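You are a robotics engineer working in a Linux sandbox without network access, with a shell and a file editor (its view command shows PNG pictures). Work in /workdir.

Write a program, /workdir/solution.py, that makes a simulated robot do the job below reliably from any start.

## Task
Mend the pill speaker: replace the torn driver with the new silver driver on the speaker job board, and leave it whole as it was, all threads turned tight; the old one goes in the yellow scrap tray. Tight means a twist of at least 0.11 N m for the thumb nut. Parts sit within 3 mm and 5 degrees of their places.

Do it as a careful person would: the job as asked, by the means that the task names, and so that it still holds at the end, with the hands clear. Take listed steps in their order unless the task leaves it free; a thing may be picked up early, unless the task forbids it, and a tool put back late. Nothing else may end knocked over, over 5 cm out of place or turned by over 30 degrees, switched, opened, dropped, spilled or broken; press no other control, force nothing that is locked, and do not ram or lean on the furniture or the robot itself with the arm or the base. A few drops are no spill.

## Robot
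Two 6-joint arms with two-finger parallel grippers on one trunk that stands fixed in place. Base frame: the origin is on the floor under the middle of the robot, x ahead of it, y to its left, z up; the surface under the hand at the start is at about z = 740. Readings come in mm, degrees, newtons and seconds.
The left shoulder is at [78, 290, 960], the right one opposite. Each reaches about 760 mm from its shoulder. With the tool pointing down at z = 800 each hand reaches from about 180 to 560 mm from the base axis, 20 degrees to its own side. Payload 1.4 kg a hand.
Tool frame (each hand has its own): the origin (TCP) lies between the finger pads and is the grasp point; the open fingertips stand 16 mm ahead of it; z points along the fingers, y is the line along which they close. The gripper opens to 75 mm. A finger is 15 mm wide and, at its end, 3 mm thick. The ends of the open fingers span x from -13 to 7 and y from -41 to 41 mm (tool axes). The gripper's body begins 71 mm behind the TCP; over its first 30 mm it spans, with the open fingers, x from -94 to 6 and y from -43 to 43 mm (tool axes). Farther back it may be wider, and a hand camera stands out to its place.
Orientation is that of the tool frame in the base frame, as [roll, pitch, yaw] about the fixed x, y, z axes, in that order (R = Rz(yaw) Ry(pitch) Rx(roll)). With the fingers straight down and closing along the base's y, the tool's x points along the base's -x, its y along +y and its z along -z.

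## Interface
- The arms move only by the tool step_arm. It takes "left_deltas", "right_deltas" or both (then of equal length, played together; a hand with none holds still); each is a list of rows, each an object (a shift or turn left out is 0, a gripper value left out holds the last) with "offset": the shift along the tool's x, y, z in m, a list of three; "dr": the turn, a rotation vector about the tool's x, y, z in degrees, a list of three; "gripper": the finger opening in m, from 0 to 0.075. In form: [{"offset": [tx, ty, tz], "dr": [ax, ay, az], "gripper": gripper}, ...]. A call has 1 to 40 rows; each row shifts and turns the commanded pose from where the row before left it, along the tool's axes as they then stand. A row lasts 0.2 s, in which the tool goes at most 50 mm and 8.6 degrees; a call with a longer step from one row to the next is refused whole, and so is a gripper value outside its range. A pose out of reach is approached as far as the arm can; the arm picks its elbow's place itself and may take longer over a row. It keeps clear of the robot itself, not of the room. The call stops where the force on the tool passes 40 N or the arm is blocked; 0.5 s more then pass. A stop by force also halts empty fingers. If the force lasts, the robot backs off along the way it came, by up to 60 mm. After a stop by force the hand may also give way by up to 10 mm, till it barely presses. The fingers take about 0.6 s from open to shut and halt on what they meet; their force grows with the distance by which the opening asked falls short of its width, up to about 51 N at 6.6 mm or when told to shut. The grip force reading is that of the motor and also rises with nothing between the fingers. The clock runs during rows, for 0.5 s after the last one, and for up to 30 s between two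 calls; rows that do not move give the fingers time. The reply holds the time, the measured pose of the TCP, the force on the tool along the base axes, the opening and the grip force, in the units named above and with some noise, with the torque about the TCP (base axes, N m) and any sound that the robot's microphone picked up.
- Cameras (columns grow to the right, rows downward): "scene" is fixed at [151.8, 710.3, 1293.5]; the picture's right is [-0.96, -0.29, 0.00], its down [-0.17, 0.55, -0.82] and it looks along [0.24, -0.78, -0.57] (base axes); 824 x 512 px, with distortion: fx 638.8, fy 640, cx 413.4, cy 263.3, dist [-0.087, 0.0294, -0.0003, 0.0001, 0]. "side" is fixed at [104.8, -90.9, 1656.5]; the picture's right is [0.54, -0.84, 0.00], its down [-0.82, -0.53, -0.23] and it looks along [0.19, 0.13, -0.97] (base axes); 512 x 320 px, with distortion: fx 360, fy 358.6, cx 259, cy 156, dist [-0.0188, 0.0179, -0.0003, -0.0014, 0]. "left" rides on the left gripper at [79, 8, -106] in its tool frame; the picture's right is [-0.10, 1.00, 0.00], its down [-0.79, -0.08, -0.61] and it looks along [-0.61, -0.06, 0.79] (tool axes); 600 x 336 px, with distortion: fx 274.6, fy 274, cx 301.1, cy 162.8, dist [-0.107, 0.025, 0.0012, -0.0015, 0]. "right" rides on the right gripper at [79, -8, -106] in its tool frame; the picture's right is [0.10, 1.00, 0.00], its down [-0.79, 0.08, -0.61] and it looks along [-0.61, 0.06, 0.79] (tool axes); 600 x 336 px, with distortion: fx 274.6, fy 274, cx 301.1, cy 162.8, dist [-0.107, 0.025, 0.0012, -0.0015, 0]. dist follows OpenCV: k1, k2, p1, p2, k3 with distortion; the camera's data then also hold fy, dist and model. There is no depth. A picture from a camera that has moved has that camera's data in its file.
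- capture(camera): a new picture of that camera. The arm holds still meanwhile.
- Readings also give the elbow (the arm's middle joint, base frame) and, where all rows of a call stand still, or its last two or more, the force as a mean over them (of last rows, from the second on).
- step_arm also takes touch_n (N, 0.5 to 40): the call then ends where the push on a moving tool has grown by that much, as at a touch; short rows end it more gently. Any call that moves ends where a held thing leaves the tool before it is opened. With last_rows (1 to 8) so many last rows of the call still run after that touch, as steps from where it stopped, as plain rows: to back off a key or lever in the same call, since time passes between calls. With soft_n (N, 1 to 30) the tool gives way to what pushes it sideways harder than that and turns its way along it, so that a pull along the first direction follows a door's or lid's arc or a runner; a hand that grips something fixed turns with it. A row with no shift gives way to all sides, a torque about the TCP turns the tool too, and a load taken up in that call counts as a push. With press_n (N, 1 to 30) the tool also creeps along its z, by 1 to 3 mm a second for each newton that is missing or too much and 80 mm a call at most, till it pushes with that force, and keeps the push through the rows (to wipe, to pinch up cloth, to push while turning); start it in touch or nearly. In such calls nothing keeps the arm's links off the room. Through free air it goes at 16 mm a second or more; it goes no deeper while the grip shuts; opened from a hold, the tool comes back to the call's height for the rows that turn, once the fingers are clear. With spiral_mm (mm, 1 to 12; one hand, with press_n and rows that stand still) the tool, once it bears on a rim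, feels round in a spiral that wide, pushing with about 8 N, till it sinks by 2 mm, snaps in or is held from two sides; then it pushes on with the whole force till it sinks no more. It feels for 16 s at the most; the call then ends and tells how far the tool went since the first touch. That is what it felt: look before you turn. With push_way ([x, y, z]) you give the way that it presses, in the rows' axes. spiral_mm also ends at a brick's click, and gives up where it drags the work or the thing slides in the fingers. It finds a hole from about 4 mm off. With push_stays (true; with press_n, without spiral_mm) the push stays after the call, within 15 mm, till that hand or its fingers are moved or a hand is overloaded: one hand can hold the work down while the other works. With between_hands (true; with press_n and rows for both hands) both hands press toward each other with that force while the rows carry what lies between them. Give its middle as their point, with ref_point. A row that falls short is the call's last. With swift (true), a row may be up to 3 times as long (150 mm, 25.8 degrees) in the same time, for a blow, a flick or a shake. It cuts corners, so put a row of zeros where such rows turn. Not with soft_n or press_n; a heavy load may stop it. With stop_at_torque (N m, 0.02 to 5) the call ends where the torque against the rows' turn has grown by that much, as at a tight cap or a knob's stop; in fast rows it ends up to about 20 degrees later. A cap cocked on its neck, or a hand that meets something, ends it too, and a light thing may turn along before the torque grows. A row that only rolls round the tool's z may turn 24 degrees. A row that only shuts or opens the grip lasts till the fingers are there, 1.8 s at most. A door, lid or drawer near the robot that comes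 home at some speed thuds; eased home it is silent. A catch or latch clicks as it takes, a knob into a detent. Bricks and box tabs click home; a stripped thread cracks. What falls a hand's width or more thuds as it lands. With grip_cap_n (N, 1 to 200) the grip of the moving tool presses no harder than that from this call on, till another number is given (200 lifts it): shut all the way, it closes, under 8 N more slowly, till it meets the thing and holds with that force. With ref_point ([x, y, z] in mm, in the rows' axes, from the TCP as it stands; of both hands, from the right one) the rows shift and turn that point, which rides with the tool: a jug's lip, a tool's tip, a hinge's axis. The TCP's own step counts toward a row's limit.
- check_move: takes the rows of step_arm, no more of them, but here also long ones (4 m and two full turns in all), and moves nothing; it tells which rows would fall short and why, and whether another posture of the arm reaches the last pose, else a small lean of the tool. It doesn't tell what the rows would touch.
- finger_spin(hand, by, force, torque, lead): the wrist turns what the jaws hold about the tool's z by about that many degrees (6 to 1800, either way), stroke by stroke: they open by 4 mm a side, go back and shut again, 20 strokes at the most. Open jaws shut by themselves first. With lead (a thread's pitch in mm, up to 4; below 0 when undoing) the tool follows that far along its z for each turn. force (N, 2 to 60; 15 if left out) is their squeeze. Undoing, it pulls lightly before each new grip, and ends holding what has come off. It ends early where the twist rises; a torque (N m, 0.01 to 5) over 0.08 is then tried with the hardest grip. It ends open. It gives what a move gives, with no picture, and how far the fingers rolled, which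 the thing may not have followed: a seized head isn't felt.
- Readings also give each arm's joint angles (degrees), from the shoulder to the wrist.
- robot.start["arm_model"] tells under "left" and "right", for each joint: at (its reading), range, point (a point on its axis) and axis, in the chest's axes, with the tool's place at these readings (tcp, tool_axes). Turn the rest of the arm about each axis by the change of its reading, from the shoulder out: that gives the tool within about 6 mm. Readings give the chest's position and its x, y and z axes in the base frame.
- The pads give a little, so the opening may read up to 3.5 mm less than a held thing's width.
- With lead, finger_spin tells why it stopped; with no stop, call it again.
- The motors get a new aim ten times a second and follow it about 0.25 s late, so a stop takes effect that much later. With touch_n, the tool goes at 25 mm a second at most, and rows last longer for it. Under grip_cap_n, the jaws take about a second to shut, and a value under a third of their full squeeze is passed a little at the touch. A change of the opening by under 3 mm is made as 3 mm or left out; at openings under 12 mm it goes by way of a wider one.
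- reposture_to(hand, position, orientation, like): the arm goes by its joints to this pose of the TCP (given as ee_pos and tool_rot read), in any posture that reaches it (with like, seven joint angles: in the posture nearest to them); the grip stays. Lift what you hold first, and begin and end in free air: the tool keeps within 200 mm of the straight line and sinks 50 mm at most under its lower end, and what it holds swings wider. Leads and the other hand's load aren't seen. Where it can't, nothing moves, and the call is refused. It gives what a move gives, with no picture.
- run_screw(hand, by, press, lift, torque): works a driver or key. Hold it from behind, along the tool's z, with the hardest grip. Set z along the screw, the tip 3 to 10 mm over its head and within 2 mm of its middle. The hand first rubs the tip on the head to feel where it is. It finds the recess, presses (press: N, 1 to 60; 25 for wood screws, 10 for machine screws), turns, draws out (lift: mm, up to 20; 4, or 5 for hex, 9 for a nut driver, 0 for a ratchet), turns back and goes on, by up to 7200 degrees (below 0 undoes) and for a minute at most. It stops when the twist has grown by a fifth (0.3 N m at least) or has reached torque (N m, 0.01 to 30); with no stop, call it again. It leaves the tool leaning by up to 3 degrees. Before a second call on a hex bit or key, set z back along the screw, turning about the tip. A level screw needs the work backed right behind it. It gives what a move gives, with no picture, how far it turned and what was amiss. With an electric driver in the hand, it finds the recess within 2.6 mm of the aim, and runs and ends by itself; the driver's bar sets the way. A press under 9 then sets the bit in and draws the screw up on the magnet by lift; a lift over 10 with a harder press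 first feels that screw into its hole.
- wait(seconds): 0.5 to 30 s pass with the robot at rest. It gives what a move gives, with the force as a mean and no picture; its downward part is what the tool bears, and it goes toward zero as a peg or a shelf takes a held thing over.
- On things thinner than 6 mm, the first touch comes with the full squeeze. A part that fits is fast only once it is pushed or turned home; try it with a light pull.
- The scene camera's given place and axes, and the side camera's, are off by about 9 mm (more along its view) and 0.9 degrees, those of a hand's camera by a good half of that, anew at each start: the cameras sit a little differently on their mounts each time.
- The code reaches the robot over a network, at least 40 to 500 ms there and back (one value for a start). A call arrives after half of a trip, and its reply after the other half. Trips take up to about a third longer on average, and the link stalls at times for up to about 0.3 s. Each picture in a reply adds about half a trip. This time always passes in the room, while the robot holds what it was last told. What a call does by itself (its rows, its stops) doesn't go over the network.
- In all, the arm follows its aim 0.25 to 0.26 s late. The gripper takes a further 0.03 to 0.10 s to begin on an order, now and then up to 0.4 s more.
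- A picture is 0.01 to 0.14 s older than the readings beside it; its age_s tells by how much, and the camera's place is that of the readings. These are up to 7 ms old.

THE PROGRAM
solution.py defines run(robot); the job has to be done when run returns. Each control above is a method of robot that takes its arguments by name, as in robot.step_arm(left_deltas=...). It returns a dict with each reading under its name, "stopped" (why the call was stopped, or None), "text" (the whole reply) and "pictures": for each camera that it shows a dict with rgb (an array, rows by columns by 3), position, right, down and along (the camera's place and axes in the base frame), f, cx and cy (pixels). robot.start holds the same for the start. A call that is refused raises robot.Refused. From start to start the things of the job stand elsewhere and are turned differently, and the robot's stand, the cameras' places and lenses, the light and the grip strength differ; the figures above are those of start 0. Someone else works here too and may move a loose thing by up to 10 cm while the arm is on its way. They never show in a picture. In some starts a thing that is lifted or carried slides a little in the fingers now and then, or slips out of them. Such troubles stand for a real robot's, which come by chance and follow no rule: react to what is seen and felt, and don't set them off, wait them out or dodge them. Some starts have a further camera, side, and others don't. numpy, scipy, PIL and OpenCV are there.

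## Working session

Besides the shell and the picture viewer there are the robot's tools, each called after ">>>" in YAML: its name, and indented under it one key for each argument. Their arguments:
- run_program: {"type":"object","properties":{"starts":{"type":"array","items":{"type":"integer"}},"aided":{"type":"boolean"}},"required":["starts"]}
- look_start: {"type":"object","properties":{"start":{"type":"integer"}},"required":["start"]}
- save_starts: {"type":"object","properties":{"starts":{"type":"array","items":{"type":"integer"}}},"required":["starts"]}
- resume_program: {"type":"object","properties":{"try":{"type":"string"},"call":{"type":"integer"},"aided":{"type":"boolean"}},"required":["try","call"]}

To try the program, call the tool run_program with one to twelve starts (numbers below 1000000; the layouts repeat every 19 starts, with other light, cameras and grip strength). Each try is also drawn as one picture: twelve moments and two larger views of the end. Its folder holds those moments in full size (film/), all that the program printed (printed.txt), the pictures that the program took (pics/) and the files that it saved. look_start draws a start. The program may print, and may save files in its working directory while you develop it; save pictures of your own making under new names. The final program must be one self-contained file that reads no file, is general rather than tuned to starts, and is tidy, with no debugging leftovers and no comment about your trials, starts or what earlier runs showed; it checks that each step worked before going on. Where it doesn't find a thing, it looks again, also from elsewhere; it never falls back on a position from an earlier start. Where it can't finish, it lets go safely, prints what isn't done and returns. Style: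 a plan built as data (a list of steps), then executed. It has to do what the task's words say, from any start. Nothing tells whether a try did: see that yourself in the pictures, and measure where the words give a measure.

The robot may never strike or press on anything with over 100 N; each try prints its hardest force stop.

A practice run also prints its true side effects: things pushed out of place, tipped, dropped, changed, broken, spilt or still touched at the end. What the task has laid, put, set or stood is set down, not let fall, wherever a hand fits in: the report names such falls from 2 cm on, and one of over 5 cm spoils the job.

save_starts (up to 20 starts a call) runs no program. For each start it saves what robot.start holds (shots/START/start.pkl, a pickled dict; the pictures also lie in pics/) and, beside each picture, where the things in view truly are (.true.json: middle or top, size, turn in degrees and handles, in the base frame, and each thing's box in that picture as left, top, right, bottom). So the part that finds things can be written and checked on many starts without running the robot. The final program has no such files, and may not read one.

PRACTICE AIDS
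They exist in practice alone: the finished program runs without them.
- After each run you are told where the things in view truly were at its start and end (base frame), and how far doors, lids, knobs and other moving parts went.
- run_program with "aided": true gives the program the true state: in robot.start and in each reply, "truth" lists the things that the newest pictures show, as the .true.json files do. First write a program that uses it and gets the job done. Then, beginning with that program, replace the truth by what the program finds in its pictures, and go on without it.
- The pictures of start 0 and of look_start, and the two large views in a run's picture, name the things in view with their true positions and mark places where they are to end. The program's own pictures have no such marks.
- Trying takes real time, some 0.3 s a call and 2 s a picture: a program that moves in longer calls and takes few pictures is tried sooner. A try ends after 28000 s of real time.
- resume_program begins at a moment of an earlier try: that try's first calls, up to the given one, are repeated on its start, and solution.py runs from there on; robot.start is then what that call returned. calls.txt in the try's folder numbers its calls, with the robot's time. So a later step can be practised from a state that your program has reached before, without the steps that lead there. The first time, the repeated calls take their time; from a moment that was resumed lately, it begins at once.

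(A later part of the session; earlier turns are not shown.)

```bash
cd /workdir; cat src/40_parts.py src/50_bench.py src/55_plan.py
```

```text
# ---------------------------------------------------------------- the parts
# A part's frame has its origin in the middle of its underside, and x along its length.

GRILLE_TOP = BOARD + 60
STUD_X, DRIVER_X, STUD_TOP = 92.8, 47.8, 54.7
DARK, PALE = np.ones(3) / 3, -np.ones(3) / 3
BRASS, BLUE, GREEN = np.array([-0.6, -0.2, 0.8]), np.array([1, 0, -1.0]), np.array([1, -1, 0.0])

HOLES, STUDS = (DRIVER_X, -DRIVER_X), (STUD_X, -STUD_X)

NUT_EDGES = [Edge(np.vstack([disc(10.2, 0), disc(10.2, 10)]), BRASS)]
DRIVER_EDGES = [Edge(np.vstack([disc(19, 23), disc(18.3, 24.3), disc(16.7, 25)]), DARK), Edge(slab(46, 46, 4.5, 23))] + [
    Edge(disc(1.7, 23, x, y), DARK) for x in (-18, 18) for y in (-18, 18)]
GASKET_EDGES = [Edge(np.vstack([slab(212, 50, 25, 0), slab(212, 50, 25, 5)]), BLUE)] + [
    Edge(disc(19.8, z, x), -BLUE, side) for x in HOLES for z, side in ((0, -1), (5, 1))]
PLATE_EDGES = [Edge(slab(212, 50, 25, 4)), Edge(slab(212, 50, 25, 0), None, 1), Edge(slab(30, 12, 0.5, 13))] + [
    Edge(disc(19.8, z, x), None, side) for x in HOLES for z, side in ((0, -1), (4, 0))] + [Edge(disc(3, 4, x)) for x in STUDS]
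UNDER_PLATE_EDGES = [Edge(slab(212, 50, 25, 35.7), BLUE, 1)] + [Edge(disc(19.8, 35.7, x), -BLUE, -1) for x in HOLES]
TRAY_EDGES = [Edge(np.vstack([slab(100, 85, 8, 0), slab(100, 85, 8, 20)]), BRASS)]
CIRCUIT_EDGES = [Edge(slab(34, 38.5, 0.5, 27.3), GREEN)]


def shifted(edges, pose):
    return [Edge(placed(pose, edge.solid), edge.colour, edge.side) for edge in edges]


def stud_edges(low, colour):
    return [Edge(np.vstack([disc(2.5, low, x), disc(2.5, STUD_TOP - 1.2, x), disc(1.4, STUD_TOP, x)]), colour)
            for x in STUDS]


class Part:
    """A thing of the job: its shape, how it is gripped, and where it is now."""

    def __init__(self, name, size, edges=None, across=0, tips=0, headings=(), back=0, force=30, weight=0.0,
                 seat=None, entry=0, slack=0):
        self.name, self.size, self.edges, self.weight = name, size, edges, weight
        self.across, self.force = across, force     # the width that the fingers grip, and how hard
        self.tips, self.headings, self.back = tips, headings, back      # where the fingertips go, and which ways round
        self.seat, self.entry = seat, entry         # its place in the housing, and the height at which it is free of it
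        self.slack = slack                          # it has gone in if it is no higher than this over its place
        self.seated, self.seen = seat is not None, name == "speaker"     # seen: from close by
        self.pose = self.held = self.spot = None    # when loose; in the tool frame when held; the spot kept for it
        self.long, self.round = size[0] > 2 * size[1], size[0] < 30
        self.swing = 0 if self.round else 45 if size[0] == size[1] else 90     # a wider turn shows nothing new
        self.opening, self.hover = min(75, across + 22), max(40, size[2] - tips + 18)

    def grasp(self, heading, lean=0):
        return at(yaw=heading) @ hand_at(-self.back, 0, self.tips + 4 + lean / 12, 0, lean) @ at(z=-12)

    def hull(self):
        length, width, height = self.size
        radius = width / 2 if self.long or self.round else 4
        return np.vstack([slab(length, width, radius, 0), slab(length, width, radius, height)])

    def spine(self):
        """Points and a radius, whose circles cover the ground that the part takes."""
        length, width, _ = self.size
        along = np.linspace(-1, 1, 7) * (length - width) / 2 if self.long else [0]
        return np.outer(along, [1, 0, 0]), width / 2 if self.long or self.round else 0.65 * width


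class Nut(Part):
    """A thumb nut, and what is learned while it is turned."""

    def __init__(self, name, x):
        super().__init__(name, (20.4, 20.4, 10), NUT_EDGES, 20, 0, (0, 90, 180, 270), seat=at(x, 0, 45), entry=10,
                         slack=2.5)
        self.rise = 0.0     # how far up its stud it is
        self.begin(at())

    def begin(self, pose):
        """Keep where the nut is to stay, and start anew on how far a stroke drags it and how a back swing lands."""
        self.home, self.walk, self.landing = pose[:2, 3], np.zeros(2), np.array([0, 0, 2.0])


def make_parts():
    along, across, square = (0, 180), (90, 270), (0, 90, 180, 270)
    driver = dict(size=(46, 46, 25), edges=DRIVER_EDGES, across=46, tips=16, headings=square, weight=0.5,
                  entry=15, slack=7)
    parts = [
        Part("speaker", (230, 58, 60), None, 58, 3, along, force=60, weight=6),
        Part("grille", (230, 58, 38), None, 58, 12, along, back=20, force=60, weight=1, seat=at(z=22), entry=24,
             slack=12),
        Nut("first nut", STUD_X),
        Nut("second nut", -STUD_X),
        Part("plate", (212, 50, 13), PLATE_EDGES, 30, 5, across, weight=0.5, seat=at(z=40.7), entry=14, slack=5),
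        Part("gasket", (212, 50, 5), GASKET_EDGES, 50, -0.5, along, seat=at(z=35.7), entry=19, slack=4.5),
        Part("good driver", seat=at(-DRIVER_X, 0, 13.6), **driver),
        Part("torn driver", seat=at(DRIVER_X, 0, 13.6), **driver),
        Part("new driver", **driver),
        Part("tray", (100, 85, 20), TRAY_EDGES)]
    return {part.name: part for part in parts}


# ---------------------------------------------------------------- the bench, and moving over it

SHELF_X = 182                       # the robot's own base plate stands out over the bench this far
BODY = [(at(), (SHELF_X + 10, 600), 868), (at(78, 290), (60, 60), 1100), (at(78, -290), (60, 60), 1100)]
HOME = (270, 320, 960)
EASY = 20                           # so many mm or joint degrees to spare are enough


def placed_all(poses, points):
    return points @ np.swapaxes(poses[..., :3, :3], -1, -2) + poses[..., None, :3, 3]


def hand_points(opening):
    """The corners of the fingers, the gripper's body, its camera and the wrist, in the tool frame."""
    finger = np.array([[6, 3, 16], [-6, 3, 16], [5, 8, -12], [-25, 7, -6], [-49, 12, -32], [5, 22, -47]])
    side = np.vstack([finger + [0, opening / 2, 0], [[-94, 43, -71], [6, 55, -71], [100, 22, -95], [-44, 40, -190]]])
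    return np.vstack([side, side * [1, -1, 1], [[0, 0, 16], [-49, 0, -32]]])


def beside(points, block):
    """How far points are from a block (pose, half length and width, top), seen from above."""
    pose, half, _ = block
    return norm((abs((points[..., :2] - pose[:2, 3]) @ pose[:2, :2]) - half).clip(0), axis=-1)


class Bench:
    """The two arms, and what is known of the things before them."""

    def __init__(self, robot):
        self.robot = robot
        self.left, self.right = self.arms = Arm(robot, "left"), Arm(robot, "right")
        self.left.other, self.right.other = self.right, self.left
        self.parts, self.clutter = make_parts(), []
        self.speaker, self.grille, self.tray = (self.parts[name] for name in ("speaker", "grille", "tray"))
        self.board = self.worker = self.holder = self.place = self.origin = None
        self.sightings, self.stands, self.barred = [], [], []

    def where(self, part):
        if part.held is not None:
            return next(arm for arm in self.arms if arm.part is part).pose @ part.held
        return self.where(self.speaker) @ part.seat if part.seated else part.pose

    def loose(self):
        return [part for part in self.parts.values() if not part.seated and part.held is None and part.pose is not None]

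    def housed(self, part):
        """Whether a part is in or on the housing."""
        spot = placed(inv(self.speaker.pose), self.where(part)[:3, 3])
        return part is not self.speaker and abs(spot[0]) < 115 and abs(spot[1]) < 29

    def blocks(self, *skip, kept=False):
        """What stands on and round the board; with kept, also the spots kept for parts."""
        things = [(part, part.pose) for part in self.loose()]
        if kept:
            things += [(part, part.spot) for part in self.parts.values() if part.spot is not None]
        return BODY + self.clutter + [
            (pose, np.array(part.size[:2]) / 2, pose[2, 3] + part.size[2]) for part, pose in things if part not in skip]

    @staticmethod
    def room(points, blocks):
        """The least clearance of each set of points; being above a block counts threefold."""
        return np.min([np.maximum(beside(points, block), 3 * (points[..., 2] - block[2])).min(-1)
                       for block in blocks], 0)

    def reach(self, arm, tools, blocks, opening=75, hover=0):
        """What a hand has to spare at each tool pose: in its joints, round it, and for its camera's sight."""
        other = (at(HOME[0], -arm.sign * HOME[1]), (110, 80), 2000)
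        ease = np.minimum(EASY, 2 * (placed_all(tools, arm.given_mount[None, :3, 3])[:, 0, 0] - SHELF_X + 12))
        ease = np.minimum(ease, arm.sign * placed_all(tools, WRIST[None])[:, 0, 1] + HOME[1] - 165)
        ease[abs(wrapped(heading_of(tools) - arm.bearing(tools[:, :3, 3]))) > 125] = -90
        for pose in (pose for side, pose in self.barred if side == arm.side):
            ease[norm(tools[:, :2, 3] - pose[:2, 3], axis=1) + abs(wrapped(heading_of(tools) - heading_of(pose))) < 45] = -90
        for measure in (lambda poses: self.room(placed_all(poses, hand_points(opening)), blocks + [other]),
                        lambda poses: arm.solve(poses)[1], lambda poses: arm.solve(raised(poses, hover))[1] + 6):
            good = ease >= 0
            if good.any():
                ease[good] = np.minimum(ease[good], measure(tools[good]))
        return np.where(ease > 0, ease, -90)

    def travel(self, arm, goal, grip=None):
        """Take a hand to a pose, with the other one out of the way."""
        if arm.other.part is None:
            self.park(arm.other)
        self.cross(arm, goal, grip)

    def cross(self, arm, goal, grip=None):
        """Go to a pose over all that is in the way; what is carried stays as low as it can."""
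        if arm.unsure:
            arm.reset()
        part, body = arm.part, hand_points(75)
        speed, margin = (45, 30) if part is None else (20, 12)
        if part is not None:
            length, width, _ = part.size
            under = [[x, y, 0] for x in np.linspace(-length / 2, length / 2, 7) for y in (-width / 2, width / 2)]
            body = np.vstack([body, placed(part.held, under)])
        poses = np.array([arm.pose] + arm.line(arm.pose, goal, speed))
        points = placed_all(poses, body)
        floor = np.full(points.shape[:2], BOARD + (-4 if part is self.speaker else 18))
        for block in self.blocks():
            floor = np.where(beside(points, block) < 20, np.maximum(floor, block[2]), floor)
        lifts = ndi.maximum_filter1d((floor + margin - points[..., 2]).max(1).clip(0), 3)
        try:
            arm.move(*raised(poses, lifts), goal, speed=speed * 1.2, grip=grip)
        except Blocked:
            self.barred.append((arm.side, goal))
            raise

    def park(self, arm):
        if not arm.parked:
            self.cross(arm, hand_at(HOME[0], arm.sign * HOME[1], HOME[2]))
            arm.parked = True

    def together(self, rows):
        """Play rows, given by arm, on both arms at once."""
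        length = max(len(part) for part in rows.values()) + 2
        reply = self.left.call(self.robot.step_arm, **{arm.side + "_deltas": part + [STILL] * (length - len(part))
                                                       for arm, part in rows.items()})
        if reply["stopped"]:
            raise Trouble(f"the arms {reply['stopped'].split(';')[0]}")


# ---------------------------------------------------------------- choosing places, arms and grasps

Way = namedtuple("Way", "ease arm grasp pose")
HOLD, PULL = hand_at(-35, 0, 17, 0, 36), hand_at(35, 0, 51, 180, 45)    # the two hands at the grille, on the speaker


def effort(start, poses):
    """What a carry from a pose to each of some poses costs, in units of ease."""
    return norm(poses[:, :2, 3] - start[:2, 3], axis=1) / 80 + abs(wrapped(yaw_of(poses) - yaw_of(start))) / 60


class Planner(Eyes):
    """Where the speaker is worked on, where its parts wait, and which hand takes them how."""

    def __init__(self, robot):
        super().__init__(robot)
        self.pending = [self.parts[name] for name in ("grille", "gasket", "plate", "torn driver", "new driver",
                                                      "first nut", "second nut")]     # these may yet need a spot

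    def spots(self, part, blocks):
        """The free poses for a part on the board, and the room round each."""
        (pose, half), step = self.board, 15 if part.long else 20
        grid = np.meshgrid(*(np.arange(-size, size, step) for size in half), np.arange(0, 360, 15 if part.long else 30))
        poses, (spine, radius) = pose @ at(grid[0].ravel(), grid[1].ravel(), 0, grid[2].ravel()), part.spine()
        points = placed_all(poses, spine)
        room = np.minimum(self.room(points, blocks) - radius, self.inside(points).min(-1) - radius + 12)
        return poses[room > 4], room[room > 4]

    def ways(self, part, poses, host=None):
        """For each arm and grasp that can hold a part at one of the poses, in a host or on the board: the best."""
        blocks, housed, found = self.blocks(part, host), host is self.speaker, {}
        for arm in [self.worker] if housed else self.arms:
            for heading in part.headings:
                for lean in (0,) if housed else (0, 15, 28):
                    grasp = part.grasp(heading, lean)
                    ease = self.reach(arm, poses @ grasp, blocks, part.opening, part.hover) - lean / 4
                    if housed and "driver" in part.name:
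                        ease[abs(wrapped(heading_of(poses @ grasp) - yaw_of(host.pose), 180)) > 45] = -90
                    if ease.max() > -10:
                        found[arm.side, heading, lean] = Way(ease.max(), arm, grasp, poses[ease.argmax()])
        return found

    def takers(self, part):
        """The ways of taking a part from where it is."""
        if part is self.grille and part.seated:
            _, holder, frame = self.pull()
            return {"pull": Way(EASY, holder.other, inv(self.where(part)) @ frame @ PULL, None)}
        return self.ways(part, self.where(part)[None], self.speaker if self.housed(part) else None)

    def givers(self, part):
        """The ways of bringing a part to where it belongs in the end."""
        if part.name == "torn driver":
            return self.ways(part, self.tray.pose @ at(z=4, yaw=np.arange(0, 360, 30)), self.tray)
        seat = self.parts["torn driver"].seat if part.seat is None else part.seat
        turns = [0] if part.long else np.arange(0, 360, 90)
        return self.ways(part, self.speaker.pose @ seat @ at(yaw=turns), self.speaker)

    def resting_place(self, part, takers, givers):
        """The best spot that one of the takers reaches and one of the givers too, as a way; None if there is none."""
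        blocks = self.blocks(part, kept=True)
        spots, room = self.spots(part, blocks)
        if not (len(spots) and takers and givers):
            return None
        tables = {}
        for key, way in {**takers, **givers}.items():
            tables[key] = self.reach(way.arm, spots @ way.grasp, blocks, part.opening, part.hover)
        there, onward = (np.array([np.minimum(way.ease, tables[key]) for key, way in ways.items()])
                         for ways in (takers, givers))
        ease = np.minimum(room, np.minimum(there.max(0), onward.max(0)))
        costs = effort(self.where(part), spots) + (0 if part.spot is None else effort(part.spot, spots).clip(0, 1.5))
        best = (ease + (room.clip(0, 45) + there.max(0) + onward.max(0)) / 8 - costs).argmax()
        way = list(takers.values())[there[:, best].argmax()]
        return way._replace(ease=ease[best], pose=spots[best]) if ease[best] > -10 else None

    @staticmethod
    def direct(takers, givers):
        """The best way that both takes a part and brings it to its place, or None."""
        shared = [way._replace(ease=min(way.ease, takers[key].ease)) for key, way in givers.items() if key in takers]
        return max(shared, key=lambda way: way.ease, default=None)

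    def allot(self, order):
        """Keep a spot for each part that will need one, in that order; returns the ease of the tightest."""
        routes = [(part, self.takers(part), self.givers(part)) for part in order]
        for _ in range(2):
            eases = [EASY]
            for part, takers, givers in routes:
                way = self.direct(takers, givers) if "driver" in part.name else None
                if way is None or way.ease < 6:
                    way = self.resting_place(part, takers, givers)
                    part.spot = None if way is None else way.pose
                    eases.append(-90 if way is None else way.ease if part.long else way.ease + 10)
                else:
                    part.spot = None
            if min(eases) >= EASY - 2 or min(eases) < -10:
                break
        return min(eases)

    def keep_spots(self, spots=None):
        for part in self.pending:
            part.spot = spots and spots[part.name]

    def kept_spots(self):
        return {part.name: part.spot for part in self.pending}

    def reallot(self):
        """See that the kept spots still do, else allot them anew in other orders; returns the ease of the tightest."""
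        long, small = ([part for part in self.pending if part.long == kind] for kind in (True, False))
        results = [(self.allot(self.pending), self.kept_spots())]
        for order in permutations(long):
            if results[-1][0] > 6:
                break
            self.keep_spots()
            results.append((self.allot([*order, *small]), self.kept_spots()))
        ease, spots = max(results, key=lambda result: result[0])
        self.keep_spots(spots)
        return ease

    def pulls(self, places):
        """For either arm as the holder: the ease of drawing the grille off at each place, and the frames for it."""
        blocks = self.blocks(self.speaker)
        for holder in self.arms:
            frames = places @ at(yaw=180 * (places[:, 1, 0] * holder.sign > 0))
            yield np.minimum(self.reach(holder, frames @ HOLD, blocks, hover=62),
                             self.reach(holder.other, frames @ PULL, blocks, hover=50)), holder, frames

    def pull(self):
        options = [(ease[0], holder, frames[0]) for ease, holder, frames in self.pulls(self.speaker.pose[None])]
        return max(options, key=lambda option: (option[0] > 0) * (30 * (option[1] is self.holder) + option[0]))

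    def carries(self, places):
        """For each place, the best way of carrying the speaker there, and its ease."""
        speaker, blocks = self.speaker, self.blocks(self.speaker)
        ways = [way for way in self.takers(speaker).values() if way.arm.learned]
        table = np.array([np.minimum(way.ease, self.reach(way.arm, places @ way.grasp, blocks, hover=speaker.hover))
                          for way in ways] + [np.full(len(places), -90)])
        return [(ways + [None])[index] for index in table.argmax(0)], table.max(0)

    def choose_place(self):
        """Choose the place for the speaker, the arm that works in it, and the spots for its parts."""
        start, blocks = self.speaker.pose, self.blocks(self.speaker)
        places, room = self.spots(self.speaker, blocks)
        near = abs(wrapped(yaw_of(places) - yaw_of(start))) < 70
        places, room = np.vstack([start[None], places[near]]), np.r_[EASY, room[near]]
        costs = effort(start, places) + 3 * (np.arange(len(places)) > 0)
        room[1:] = np.minimum(room[1:], self.carries(places[1:])[1] + 12)
        studs = placed_all(places, np.array([[x, 0, 63] for x in STUDS])).reshape(-1, 3)
        pulls = [(ease, holder) for ease, holder, _ in self.pulls(places)] if self.grille in self.pending else [(EASY, None)]
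        options = []
        for worker in self.arms:
            sweeps = self.reach(worker, hand_at(*studs.T, worker.bearing(studs)), blocks, 36, 47).reshape(-1, 2).min(1)
            for ease, holder in pulls:
                ease = np.minimum(np.minimum(room, sweeps), ease)
                options += [(ease[k] - costs[k], ease[k], k, worker, holder) for k in np.nonzero(ease > 3)[0]]
        tried = []
        for bound, ease, k, self.worker, self.holder in sorted(options, key=lambda option: -option[0]):
            if len(tried) == 14 or tried and bound < max(item[0] for item in tried) + 1:
                break
            if not any(effort(place, places[k:k + 1])[0] < 0.6 and roles == (self.worker, self.holder)
                       for _, place, roles, _ in tried):
                self.speaker.pose = places[k]
                self.keep_spots()
                ease = min(ease, self.allot(self.pending))
                tried.append((ease - costs[k], places[k], (self.worker, self.holder), self.kept_spots()))
        self.speaker.pose = start
        if not tried:
            raise Trouble("there is no room to work on the speaker")
        _, place, (self.worker, self.holder), spots = max(tried, key=lambda item: item[0])
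        self.keep_spots(spots)
        return place
```

```bash
cd /workdir; cat src/52_eyes.py
```

```text
# ---------------------------------------------------------------- looking

OVERVIEWS = ((265, 300, 0, -5), (370, 300, 0, 0), (360, 130, 0, 5), (265, 110, 0, -5), (290, 30, -50, 15))
LEVEL = (3, 3, 1.2, 0.4, 0.4, 1.5)      # how far a thing that stands on the board may be off, along and about its axes
# swing off the arm's bearing, lean, distance, and the place along the grille
VIEWPOINTS = ((0, 10, 190, 0), (-50, 0, 170, 25), (-80, 15, 190, -25), (-30, 26, 170, 0), (25, -5, 170, -25),
              (80, 0, 175, 20), (55, 22, 200, 0), (-100, -5, 180, 0), (100, -5, 180, 0))


def viewpoint(target, heading, lean, distance):
    """The tool pose whose camera sees the target above the fingers, from that distance."""
    pose = hand_at(heading=heading, lean=lean)
    return at(*(np.asarray(target) - pose[:3, :3] @ ([79, 0, -106] + distance * np.array([-0.37, 0, 0.93])))) @ pose


def dark_patches(colours):
    grey = np.nan_to_num(colours[..., 0], nan=-1)
    return (ndi.grey_closing(grey, 45) - grey > 0.3) & (abs(colours[..., 1]) < 0.2) & (abs(colours[..., 2]) < 0.06)


class Eyes(Bench):
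    """Calibration, and finding things in the pictures of the hands' cameras."""

    def learn_camera(self, arm):
        """Find where the camera sits on its hand, from the fingers' outlines against the room."""
        for attempt in range(3):
            shots = []
            for width in (35, 75):
                views = []
                for k in (0, 1) if width == 35 else (1, 0):
                    arm.move(hand_at(360, arm.sign * (220 + 40 * k), 1080 + 20 * k,
                                     arm.sign * (5 + 10 * k - 20 * attempt), 62 + 6 * k + 8 * attempt),
                             speed=45, grip=width, rest=3)
                    views.append(arm.look())
                views[0].log = np.maximum(views[0].log, views[1].log)
                shots.append((views[0], arm.width))
            mount, agree = fit_mount(shots, arm.mount)
            if agree > 0.75:
                arm.mount = mount
                return
        raise Trouble(f"the {arm.side} camera doesn't show its fingers clearly")

    def calibrate(self):
        """Fit the joints' errors and the speaker's places to all sightings of the grille; returns the worst miss."""
        groups = [(arm, [np.array(column) for column in zip(*[s[1:] for s in self.sightings if s[0] == arm.side])])
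                  for arm in self.arms]
        groups = [(arm, columns, arm.leverage(columns[0])) for arm, columns in groups if columns]
        count = 18 * len(groups)

        def misses(values):
            x, y, yaw = values[count:].reshape(-1, 3).T
            result, priors, tops = [], [values[:count]], at(x, y, GRILLE_TOP, yaw)
            for (arm, columns, leverage), errors in zip(groups, values[:count].reshape(-1, 3, 6)):
                joints, trail, stand, seen, weight = columns
                arm.set_errors(errors)
                tools = arm.base @ arm.chain.forward(arm.links(joints, leverage) - trail)[0]
                result.append((weight @ gap(seen, inv(tools @ arm.mount) @ tops[stand])[..., None]).ravel())
                usual = arm.chain.forward(np.array([POSTURE, arm.links(POSTURE)]))[0][:, :, 3]
                priors.append((arm.base @ usual[1] - usual[0])[:3] / 2.5)
            return np.concatenate(result + priors)

        start = np.concatenate([arm.errors.ravel() for arm, _, _ in groups] + self.stands)
        values = least_squares(misses, start, loss="soft_l1", f_scale=3, x_scale="jac", max_nfev=20).x
        self.stands = list(values[count:].reshape(-1, 3))
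        x, y, yaw = self.stands[-1]
        self.speaker.pose = at(x, y, BOARD, yaw)
        return abs(misses(values)[:6 * len(self.sightings)]).max()

    def sight(self, arm, stand):
        """Look at the grille, and take what is seen into the calibration; stand numbers the speaker's place."""
        view = arm.look()
        found = sight_grille(view, levelled(self.speaker.pose, GRILLE_TOP))
        if found is None:
            return False
        top, weight = found
        if stand == len(self.stands):
            self.stands.append(np.r_[top[:2, 3], yaw_of(top)])
        self.sightings.append((arm.side, view.joints, view.trail, stand, inv(view.pose) @ top, weight))
        if self.calibrate() > 15:
            raise Trouble("the speaker has been moved")
        return True

    def vantage(self, arm, target, heading, lean=0, distance=190):
        """Go where the camera sees a point, leaning more if need be; returns whether the arm could."""
        poses = np.array([viewpoint(target, heading, lean + more, distance) for more in (0, 12, 24, 36)])
        poses = raised(poses, (GRILLE_TOP + 45 - poses[:, 2, 3]).clip(0))
        good = self.reach(arm, poses, self.blocks()) > 6
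        if good.any():
            self.travel(arm, poses[good.argmax()], grip=75)
        return good.any()

    def learn_arms(self, *rounds):
        """Look at the grille from several sides while it stands still; each round is an arm and its viewpoints."""
        kept, errors, stand = list(self.sightings), [arm.errors for arm in self.arms], len(self.stands)
        try:
            for arm, viewpoints in rounds:
                seen = 0
                for swing, lean, distance, along in viewpoints:
                    top = self.speaker.pose @ at(z=GRILLE_TOP - BOARD)
                    target = placed(top, [along, 0, 0])
                    heading = arm.bearing(target) + arm.sign * swing
                    if abs(wrapped(heading - yaw_of(top), 180)) < 45:
                        target = placed(at(*top[:3, 3], heading), [-35, 0, 0])
                    seen += self.vantage(arm, target, heading, lean, distance) and self.sight(arm, stand)
                if seen < (1 if arm.learned else 3):
                    raise Trouble(f"the {arm.side} camera doesn't find the grille")
        except Trouble:
            self.sightings, self.stands = kept, self.stands[:stand]
            for arm, old in zip(self.arms, errors):
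                arm.set_errors(old)
            raise
        for arm, _ in rounds:
            arm.learned = True

    def overview(self, arm, height=0):
        views = []
        for x, y, heading, lean in OVERVIEWS:
            self.travel(arm, hand_at(x, arm.sign * y, 955 + height, arm.sign * heading, lean), grip=75)
            views.append(arm.look())
        return views

    def nearest(self, pose, arms):
        return sorted(arms, key=lambda arm: norm(pose[:2, 3] - arm.chain.points[0, :2]))

    def find_speaker(self):
        """Find the long dark thing with the grille's holes, and calibrate the arm that is nearer to it."""
        for scout in self.arms:
            for pose, length, _ in blobs(dark_patches(fused(self.overview(scout), 35)), 8000, 9)[:2]:
                arm, self.speaker.pose = self.nearest(pose, self.arms)[0], pose
                for swing in (0, 40, -40) if length > 150 else ():
                    if self.vantage(arm, raised(pose, 60)[:3, 3], arm.bearing(pose[:3, 3]) + swing, 10, 220):
                        found = self.match(arm.look(), self.speaker, pose)
                        if found is not None:
                            self.speaker.pose = found
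                            return self.learn_arms((arm, VIEWPOINTS))
        raise Trouble("the speaker isn't to be found")

    def survey(self):
        """Find the board, the tray, the new driver and whatever else stands on the board."""
        views = [view for arm in self.arms if arm.learned for view in self.overview(arm)]
        new = self.parts["new driver"]
        for part in self.loose():
            if part.seen:
                for view in views:
                    view.hide(placed(part.pose, part.hull()), 3)
        colours = fused(views)
        bright, warm, green = np.moveaxis(colours, -1, 0)
        found = blobs((abs(warm) < 0.2) & (abs(green) < 0.06) & (bright < 0.6), 50000, 5)
        if not found or not (600 < found[0][1] < 700 and 230 < found[0][2] < 360):
            raise Trouble("the job board isn't to be found")
        pose, length, width = found[0]
        self.board = pose @ at(yaw=-90), np.array([width, length]) / 2
        inner = self.inside(map_points()) > 9
        self.clutter = [(self.board[0] @ at(x, y), half, BOARD + 35) for x, y, half in (
            (width / 2 + 118, 0, (100, 600)), (0, length / 2 + 118, (400, 100)), (0, -length / 2 - 118, (400, 100)))]
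        yellow = ndi.binary_dilation(warm > 0.85, iterations=3)
        for pose, length, width in blobs(((abs(warm) > 0.25) | (abs(green) > 0.08)) & inner & ~yellow, 1500, 5):
            self.clutter.append((pose, (length / 2, width / 2), BOARD + 18))
        self.locate(views, self.tray, blobs((warm > 0.85) & inner, 3000))
        if not new.seen:
            maps = [fused([view for view in views if view.arm == arm.side], 22) for arm in self.arms if arm.learned]
            self.locate(views, new, [blob for colours in maps for blob in blobs(dark_patches(colours) & inner, 350)[:6]
                                     if blob[1] < 80])

    def inside(self, points):
        """How far points are inside the board's rim."""
        pose, half = self.board
        return (half - abs((points[..., :2] - pose[:2, 3]) @ pose[:2, :2])).min(-1)

    @staticmethod
    def locate(views, part, patches):
        """Find a part's shape at one of some patches of the map, in the pictures that show most of it."""
        best = 0.12, None
        for guess, _, _ in patches:
            guess = levelled(guess, BOARD)
            corners = placed(guess, part.hull())
            for view in sorted(views, key=lambda view: norm(view.pose[:3, 3] - guess[:3, 3])
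                               / (view.shows(view.pixels(corners)).mean() + 0.01) ** 3)[:2]:
                pose, score = seek_shape(view, guess, part.edges, 25, part.swing)
                pose, agree = fit_shape(view, pose, part.edges, (3, 3, 1.5, 0.4, 0.4, 3), 5)
                best = max(best, (score * agree, pose), key=lambda found: found[0])
        if best[1] is None:
            raise Trouble(f"the {part.name} isn't to be found")
        part.pose = levelled(best[1], BOARD)

    def edges(self, part):
        """What shows of a part; of the open speaker, with the parts that are in it now."""
        if part is not self.speaker:
            return part.edges
        inside = {name: shifted(part.edges, part.seat) for name, part in self.parts.items() if part.seated and part.edges}
        if "plate" in inside:
            return inside["plate"] + UNDER_PLATE_EDGES + ([] if len(inside) > 4 else stud_edges(45, None))
        if "gasket" in inside:
            return inside["gasket"] + stud_edges(41, PALE)
        return sum(inside.values(), CIRCUIT_EDGES + stud_edges(37, PALE))

    def shows_holes(self, part):
        return part is self.grille or part is self.speaker and self.grille.seated

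    def match(self, view, part, guess, spread=LEVEL, span=12, drops=(0,)):
        """The part's pose in a picture, close to a guess or so many mm under it, or None."""
        if self.shows_holes(part):
            top = at(z=part.size[2])
            found = sight_grille(view, guess @ top)
            return None if found is None else found[0] @ inv(top)
        edges = self.edges(part)
        pose, _ = max((seek_shape(view, raised(guess, -drop), edges, span, min(5, part.swing)) for drop in drops),
                      key=lambda found: found[1])
        pose, agree = fit_shape(view, pose, edges, spread, 5 if len(drops) > 1 else 3)
        return pose if agree > 0.4 else None

    def sees(self, view, part):
        """Take a part's place from a picture, if that shows it about where it was."""
        pose = self.match(view, part, levelled(part.pose, BOARD) if part in (self.speaker, self.tray) else part.pose)
        if pose is None or norm(gap(part.pose, pose)[:2]) > 20:
            return False
        part.pose, part.seen = pose, part is not self.tray
        return True

    def see(self, view, part):
        if not self.sees(view, part):
            raise Trouble(f"the {part.name} isn't where it was")

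    def visit(self, arm, part):
        """Go and see a part from above, if need be from several sides."""
        top = placed(part.pose, [0, 0, part.size[2]])
        if not any(self.vantage(arm, top, arm.bearing(top) + swing, 0, 170) and self.sees(arm.look(), part)
                   for swing in (0, 40, -40, 80, -80)):
            raise Trouble(f"the {part.name} isn't where it was")

    def spot_in(self, view, part, last):
        """The part's pose in a picture, anywhere round a place and also on top of other things, or None."""
        for other in self.parts.values():
            alike = np.allclose(other.size[:2], part.size[:2]) or part.round and other is self.tray
            if alike and other is not part and not (other.seated and other.long):
                view.hide(placed(self.where(other), other.hull()), 5)
        if self.shows_holes(part):
            return self.match(view, part, levelled(last, BOARD))
        edges, best = self.edges(part), (0.45 if part.round else 0.22, None)
        for height in (0,) if part is self.speaker else (0, 14, 28, 42):
            pose, score = seek_shape(view, levelled(last, BOARD + height), edges, 130, part.swing)
            pose, agree = fit_shape(view, pose, edges, (3, 3, 6, 5, 5, 3) if height else LEVEL, 8 if height else 5)
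            if score * agree * (0.85 if height else 1) > best[0]:
                best = score * agree * (0.85 if height else 1), pose
        return best[1]

    def search(self, part):
        """Look for a part from several sides till two finds agree; the place where it was last counts as one."""
        finds = [part.pose]
        for arm in self.nearest(part.pose, [arm for arm in self.arms if arm.learned]):
            for swing, ahead in ((0, 0), (50, -30), (-50, -30), (0, 70), (90, -70), (-90, -70), (0, -70)):
                heading = arm.bearing(part.pose[:3, 3]) + swing
                target = placed(at(*part.pose[:2, 3], BOARD + part.size[2], heading), [ahead - 25, 0, 0])
                pose = self.spot_in(arm.look(), part, part.pose) if self.vantage(arm, target, heading, 0, 230) else None
                if pose is not None:
                    if any(norm(gap(find, pose)[:3]) < 8 for find in finds):
                        part.pose, part.seen = pose, True
                        return True
                    finds.append(pose)
        return False

    def see_held(self, arm, fresh=False):
        """Measure how the hand holds its part; returns the picture, with that part masked out, and if it showed."""
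        view, part = arm.look(), arm.part
        pose, tilts = view.tool @ part.held, np.where(abs(part.held[1, :2]) > 0.7, 0.6 if fresh else 3, 1)
        if part.round:
            spread, span = ((3, 3, 0.3, 0.3, 0.3, 0), 8) if fresh else ((0.4, 0.4, 3, 0.3, 0.3, 0), 0)
        else:
            spread, span = (3, 3, 2, *tilts, 1.5), 8 if fresh else 3
        found = None
        if part is not self.speaker:
            found = self.match(view, part, pose, spread, span, (0,) if fresh else (0, -3, 3, 6, 9))
        if found is not None:
            part.held = inv(view.tool) @ found
        view.hide(placed(view.tool @ part.held, part.hull()), 4)
        return view, found is not None

    def sits(self, part):
        """Whether a loose part, as it was last seen, lies in its seat."""
        miss = inv(self.speaker.pose @ part.seat) @ part.pose
        return (abs(miss[:3, 3]) < 3.5).all() and tilt_of(miss) < 3.5 and abs(wrapped(yaw_of(miss), 2 * part.swing)) < 5

    def tell_drivers_apart(self):
        """The torn driver has a brown flange, the good one a silver one."""
        arm, drivers = self.worker, [self.parts["good driver"], self.parts["torn driver"]]
        flange = np.array([[x * a, y * b, 23] for x, y in ((20, 13), (13, 20)) for a in (1, -1) for b in (1, -1)])
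        middle = placed(self.speaker.pose, [0, 0, 35])
        for heading in wrapped(yaw_of(self.speaker.pose) + 90, 180) + np.array([0, 30, -30, 60, -60]):
            if self.vantage(arm, middle, heading, 0, 170):
                view = arm.look()
                self.see(view, self.speaker)
                spots = view.pixels(np.array([placed(self.where(part), flange) for part in drivers]))
                warmth = np.median(view.sample(view.log, spots) @ BLUE, axis=1)
                if view.shows(spots).all() and abs(warmth[0] - warmth[1]) > 0.1:
                    if warmth[0] > warmth[1]:
                        drivers[0].seat, drivers[1].seat = drivers[1].seat, drivers[0].seat
                    self.parts["new driver"].seat = drivers[1].seat
                    return
        raise Trouble("the torn driver can't be told from the good one")
```

```bash
cd /workdir; cat src/60_skills.py
```

```text
# ---------------------------------------------------------------- handling

SWEEP = np.cumsum([0, 8, 16] + [22] * 8 + [16, 10, 5, 2.0])
SWEEP = SWEEP / SWEEP[-1]
HALF_STROKE, PITCH, THREAD = 108, 0.8, 5.0
TIGHT = 0.2     # N m


class Hands(Planner):
    """Taking, setting down and fitting parts."""

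    def pick(self, part, way):
        """Look at a part, grip it and lift it free."""
        arm, housed = way.arm, self.housed(part)
        for _ in range(3):
            before = self.where(part)
            self.travel(arm, raised(before @ way.grasp, part.hover), grip=part.opening)
            self.see(arm.look(), self.speaker if part.seated else part)
            if norm(gap(before, self.where(part))[:2]) < 6:
                break
        pose = self.where(part)
        goal, on_board = pose @ way.grasp, part.tips <= 0 and not housed
        arm.approach(raised(goal, max(18, part.hover - 14 if part.size[2] > 30 else 0)), 1.5)
        arm.onward(arm.pose[2, 3] - goal[2, 3] + 6 * on_board, 5)
        if arm.pose[2, 3] - goal[2, 3] > 5:
            raise Trouble(f"the fingers meet something beside the {part.name}")
        self.close_on(arm, part)
        part.held = inv(arm.pose) @ pose
        part.held[1, 3] -= placed(part.held, [0, 0, part.tips + 8])[1]
        if part.round and on_board and tilt_of(-goal) < 5:
            part.held[2, 3] = 16
        arm.part, part.seated = part, False
        self.see_held(arm, fresh=True)
        arm.load[2] = part.weight
        arm.move(raised(arm.pose, part.entry + 12 if housed else 8 if part is self.speaker else 16), speed=4, free=False)

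    @staticmethod
    def close_on(arm, part):
        arm.grip(0, part.force)
        if not -3.5 < arm.width - part.across < 2:
            raise Trouble(f"the fingers missed the {part.name}")

    def let_go(self, arm, part):
        """Ease the push, open and rise."""
        arm.load[:] = 0
        arm.part = part.held = None
        arm.send(arm.pushing(arm.joints, 0) + [{"gripper": min(75, part.across + 10) / 1000}], rest=0)
        tool = arm.pose
        arm.move(raised(tool, part.size[2] - part.tips + 12), speed=8, rest=0)
        arm.move(raised(tool, part.hover + 3), grip=part.opening)

    def settle(self, part):
        """The part needs no spot kept for it any more."""
        part.spot, self.pending = None, [other for other in self.pending if other is not part]

    def put(self, arm, spot, host=None):
        """Set the held part down at a pose, on the board or in a host."""
        part = arm.part
        self.travel(arm, raised(spot @ inv(part.held), 10 if part is self.speaker else 22))
        view, shown = self.see_held(arm)
        if host is not None:
            before = host.pose
            self.see(view, host)
            spot = levelled(host.pose @ inv(before) @ spot, spot[2, 3])
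        goal = spot @ inv(part.held)
        arm.move(raised(goal, 8), speed=6)
        arm.load[2] = -1.5
        arm.move(raised(goal, -2), speed=3, free=False)
        if arm.pose[2, 3] - goal[2, 3] > (8 if shown else 18):
            self.clutter.append((spot, np.array(part.size[:2]) / 2, self.where(part)[2, 3]))
            raise Trouble(f"something lies under the {part.name}")
        part.pose = levelled(self.where(part), spot[2, 3])
        self.settle(part)
        self.let_go(arm, part)
        if not self.sees(arm.look(), part):
            self.visit(arm, part)

    def set_aside(self, arm):
        """Set the held part down where it can be taken up again."""
        part = arm.part
        taker = {"held": Way(EASY, arm, inv(part.held), None)}
        way = self.resting_place(part, taker, part is not self.speaker and self.givers(part) or taker)
        if way is None:
            raise Trouble(f"there is no room for the {part.name}")
        self.put(arm, way.pose)

    def fetch(self, part):
        """Take a part so that it can go where it belongs, changing hand or grasp on the board if need be."""
        for _ in range(3):
            takers, givers = self.takers(part), self.givers(part)
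            way = self.direct(takers, givers)
            relay = self.resting_place(part, takers, givers) if way is None or way.ease < 6 else None
            if way is not None and (relay is None or relay.ease < way.ease + 4):
                self.pick(part, way)
                return way
            if relay is None:
                break
            self.pick(part, relay)
            self.set_aside(relay.arm)
        raise Trouble(f"no hand can bring the {part.name} to its place")

    def carry_speaker(self, place):
        (way,), ease = self.carries(place[None])
        if ease[0] < -10:
            raise Trouble("no hand can move the speaker")
        self.pick(self.speaker, way)
        self.put(way.arm, place)

    @staticmethod
    def wiggle(arm, middle, radius):
        """Push the held part down lightly while it circles; the ends of a long one also swing to and fro."""
        angles = np.linspace(0, 4 * np.pi if arm.part.long else 2 * np.pi, 1 if not radius else 25 if arm.part.long else 13)
        swings = np.degrees(radius / STUD_X) * np.sin(1.5 * angles) * arm.part.long
        arm.load[2] = arm.part.weight - 3
        arm.move(*at(radius * np.cos(angles), radius * np.sin(angles)) @ middle @ at(yaw=swings), speed=3, free=False)

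    def insert(self, arm, seat, entry):
        """Lower the held part onto a pose in the housing; it is free of the housing entry mm higher."""
        part, clear = arm.part, max(entry + 8, STUD_TOP + 12 - seat[2, 3])

        def goal():
            return self.speaker.pose @ seat @ inv(part.held)

        def height():
            return arm.pose[2, 3] - goal()[2, 3]

        for _ in range(4):
            hover = raised(goal(), clear)
            if abs(wrapped(heading_of(hover) - yaw_of(self.speaker.pose), 180)) < 45 and not part.round:
                aside = max((hover @ at(-10, side * 62, -10) for side in (1, -1)), key=lambda pose: arm.solve(pose)[1])
            else:
                aside = hover @ at(-16 - part.size[1] / 2, 0, -10)
            self.travel(arm, aside)
            view, shown = self.see_held(arm)
            if not shown:
                raise Trouble(f"the {part.name} has moved in the fingers")
            self.see(view, self.speaker)
            arm.move(raised(goal(), clear + 5), speed=15)
            arm.approach(raised(goal(), entry + 4), 0.5)
            planned = goal()
            self.see_held(arm)
            if norm(gap(planned, goal())[:2]) > 2:
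                arm.approach(raised(goal(), entry + 4), 0.5)
            arm.onward(height() + 3)
            for radius in (0, 1.2, 2.2, 3.2):
                if height() > part.slack:
                    self.wiggle(arm, raised(goal(), height()), radius)
            if height() < part.slack:
                return
            arm.load[2] = part.weight
            arm.move(raised(arm.pose, 15), speed=5, free=False)
        raise Trouble(f"the {part.name} doesn't go into its place")

    def fit(self, part):
        """Fetch a part, put it into its seat and see that it sits there."""
        way = self.fetch(part)
        arm, seat = way.arm, part.seat @ at(yaw=90 * round(yaw_of(inv(self.speaker.pose @ part.seat) @ way.pose) / 90))
        self.insert(arm, seat, part.entry)
        arm.load[2] = part.weight - 5
        arm.move(self.speaker.pose @ seat @ inv(part.held), speed=3, free=False)
        part.pose = self.where(part)
        if part is self.grille:
            arm.part, part.held, part.seated = None, None, True
            self.press(arm)
            return self.let_go(arm, part)
        self.let_go(arm, part)
        found = self.match(arm.look(), part, self.speaker.pose @ seat, (3, 3, 2, 2, 2, 3))
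        if found is not None:
            part.pose = found
        if found is None or not self.sits(part):
            raise Trouble(f"the {part.name} doesn't sit right")

    # -- the grille

    @staticmethod
    def press(arm):
        joints = arm.joints
        for force in (12, 22, 31, 15, 2):
            arm.send(arm.pushing(joints, -force))

    def pull_grille(self):
        """One hand keeps the housing down while the other draws the grille off; returns that arm."""
        grille, (_, holder, _) = self.grille, self.pull()
        puller = holder.other
        self.visit(self.worker, self.speaker)
        frame = levelled(self.pull()[2], BOARD)
        self.park(puller)
        for arm, pose in ((holder, frame @ HOLD), (puller, frame @ PULL)):
            self.cross(arm, raised(pose, 62 if arm is holder else 45), grip=75)
            arm.approach(raised(pose, 56 if arm is holder else 30), 2)
            arm.move(pose, speed=10, free=False)
            if norm(gap(pose, arm.pose)[:3]) > 7:
                raise Trouble("the fingers meet something beside the speaker")
        for arm in (holder, puller):
            self.close_on(arm, grille)
        held_at, pulled_at, before = holder.joints, puller.joints, puller.pose
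        for force in range(8, 34, 3):
            self.together({holder: holder.pushing(held_at, -min(force + 8, 33)), puller: puller.pushing(pulled_at, force)})
            if puller.pose[2, 3] > before[2, 3] + 7:
                break
        came = puller.pose[2, 3] > before[2, 3] + 7
        self.together({holder: holder.pushing(held_at, 0), puller: puller.pushing(puller.joints, 3 * came)})
        if not came:
            raise Trouble("the grille doesn't come off")
        holder.grip(75)
        holder.move(frame @ at(-45, 0, 30) @ HOLD, frame @ at(-90, 0, 110) @ HOLD, speed=15, free=False)
        self.park(holder)
        puller.load[2] = grille.weight
        lifted = raised(frame @ PULL, 50)
        puller.move(lifted, speed=8, free=False)
        if puller.pose[2, 3] < lifted[2, 3] - 13:
            puller.move(before, speed=6, free=False)
            raise Trouble("the housing comes up with the grille")
        grille.held, grille.seated, puller.part = inv(before) @ self.where(grille), False, grille
        return puller

    def press_home(self):
        """See how high the ends of the grille stand, and press on it till it is down."""
        arm, speaker = self.worker, self.speaker
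        for _ in range(5):
            self.visit(arm, speaker)
            ends = placed(speaker.pose, [[100, 0, 0], [-100, 0, 0]])[:, 2] - BOARD
            if ends.max() < 2:
                return
            spot = placed(speaker.pose, [np.clip(15 * (ends[0] - ends[1]), -60, 60), 0, 76])
            goal = hand_at(*spot, arm.bearing(spot))
            self.travel(arm, raised(goal, 25), grip=0)
            arm.move(raised(goal, -3), speed=5, free=False)
            self.press(arm)
            arm.move(raised(goal, 30), speed=8)
        raise Trouble("the grille doesn't go home")

    # -- nuts

    def nut_centre(self, nut):
        return placed(self.where(nut), [0, 0, 18 + np.clip(nut.rise, 0, THREAD)])

    def stroke(self, arm, nut, swing, grip, step=None, **options):
        """Set the grip, then turn the hand about a nut till it is so far off the arm's bearing, swiftly or by steps."""
        centre = self.nut_centre(nut)
        facing = arm.bearing(centre)
        first = wrapped(heading_of(arm.pose) - facing)
        shares = np.linspace(0, 1, int(abs(swing - first) / step) + 2) if step else SWEEP
        if grip < nut.across:
            nut.rise += PITCH * (swing - first) / 360
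            end = np.r_[nut.home - nut.walk, self.nut_centre(nut)[2]]
        else:
            end = centre + nut.landing
        poses = hand_at(*(centre + np.outer(shares, end - centre)).T, facing + first + (swing - first) * shares)
        if arm.solve(poses)[1].min() < -12:
            self.place = None
            raise Trouble(f"the {nut.name} is out of reach")
        rows, arm.unsure = [{"gripper": grip / 1000}] + arm.rows(arm.lead(poses)[1:], swift=not step), True
        return arm.send(rows, rest=0, **(options if step else {"swift": True}))

    def see_nut(self, arm, nut):
        """See a nut on its stud; the speaker is taken to have moved with it."""
        guess = raised(self.where(nut), np.clip(nut.rise, 0, THREAD))
        pose = self.match(arm.look(), nut, guess, (3, 3, 0.01, 0, 0, 0))
        if pose is None:
            raise Trouble(f"the {nut.name} isn't on its stud")
        self.speaker.pose = at(*(pose - guess)[:2, 3]) @ self.speaker.pose

    def over_nut(self, arm, nut, swing):
        """Put the open fingers round a nut on its stud."""
        facing = arm.bearing(self.nut_centre(nut))
        self.travel(arm, hand_at(*self.nut_centre(nut) + [0, 0, 45], facing), grip=36)
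        self.see(arm.look(), self.speaker)
        arm.move(hand_at(*self.nut_centre(nut) + [0, 0, 27], facing + swing))
        self.see_nut(arm, nut)
        goal = hand_at(*self.nut_centre(nut), facing + swing)
        nut.begin(goal)
        arm.move(raised(goal, 12), goal, speed=8)

    def swing_back(self, arm, nut, swing):
        """Open, turn back and see the nut again; learn from it how to land on the nut and leave it in its place."""
        self.stroke(arm, nut, swing, 36)
        self.see_nut(arm, nut)
        centre = self.nut_centre(nut)
        nut.landing = np.clip(nut.landing - 0.6 * (arm.pose[:3, 3] - centre), -6, 6)
        nut.walk = np.clip(nut.walk + 0.4 * (centre[:2] - nut.home), -7, 7)

    def comes_off(self, arm, nut):
        """Lift the gripped nut, and see whether the plate stays behind."""
        here, speaker = arm.pose, self.speaker
        held = inv(here) @ at(*here[:2, 3], self.nut_centre(nut)[2] - 18)
        self.see(arm.look(), speaker)
        for lift in (26, 34):
            arm.move(raised(here, lift), speed=5, free=False)
            view = arm.look()
            view.hide(placed(view.tool @ held, nut.hull()), 4)
            pose = self.match(view, speaker, speaker.pose)
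            if arm.pose[2, 3] > here[2, 3] + 16:
                if pose is None or norm(gap(speaker.pose, pose)[:3]) > 5 or arm.width < nut.across - 2.5:
                    break
                nut.held, nut.seated, arm.part = held, False, nut
                self.see_held(arm, fresh=True)
                return True
        arm.move(here, speed=4, free=False)
        return False

    def unscrew(self, nut):
        """Turn a nut off its stud; returns the arm that holds it."""
        arm = self.worker
        self.over_nut(arm, nut, -HALF_STROKE)
        for _ in range(18):
            self.stroke(arm, nut, HALF_STROKE, 17)
            if nut.rise > THREAD and self.comes_off(arm, nut):
                return arm
            self.swing_back(arm, nut, -HALF_STROKE)
        raise Trouble(f"the {nut.name} doesn't come off")

    def start_nut(self, nut):
        """Fetch a nut, set it on its stud and turn it onto the thread under a light push."""
        arm = self.fetch(nut).arm
        heading = arm.bearing((self.speaker.pose @ nut.seat)[:3, 3]) + HALF_STROKE - 8
        self.insert(arm, nut.seat @ at(z=THREAD, yaw=heading - heading_of(self.speaker.pose @ inv(nut.held))), THREAD)
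        arm.load[2], arm.part = -2, None
        nut.held, nut.seated, nut.rise = None, True, THREAD
        nut.begin(self.where(nut))
        self.stroke(arm, nut, -HALF_STROKE, 17, 7)
        arm.load[2] = 0

    def screw(self, nut):
        """Turn a nut down its stud till it is tight."""
        arm, idle = self.worker, [0.1]
        if nut.seated:
            self.over_nut(arm, nut, HALF_STROKE)
        else:
            self.start_nut(nut)
            self.swing_back(arm, nut, HALF_STROKE)
        for _ in range(20):
            if nut.rise > 0.95:
                self.stroke(arm, nut, -HALF_STROKE, 17)
                idle.append(arm.twist)
            else:
                arm.grip(0, 40)
                if self.stroke(arm, nut, 32 - HALF_STROKE, 0, 5, stop_at_torque=0.1) and self.tighten(arm, np.median(idle)):
                    self.let_go(arm, nut)
                    return self.see_nut(arm, nut)
            self.swing_back(arm, nut, HALF_STROKE)
        raise Trouble(f"the {nut.name} doesn't get tight")

    @staticmethod
    def tighten(arm, idle):
        """Turn on in small steps till the twist is there."""
        for _ in range(8):
            start = arm.pose
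            arm.send(arm.rows(arm.lead([start @ at(yaw=turn) for turn in (0, 2, 4)])[1:]))
            if arm.twist - idle > TIGHT:
                return True
        return False
```

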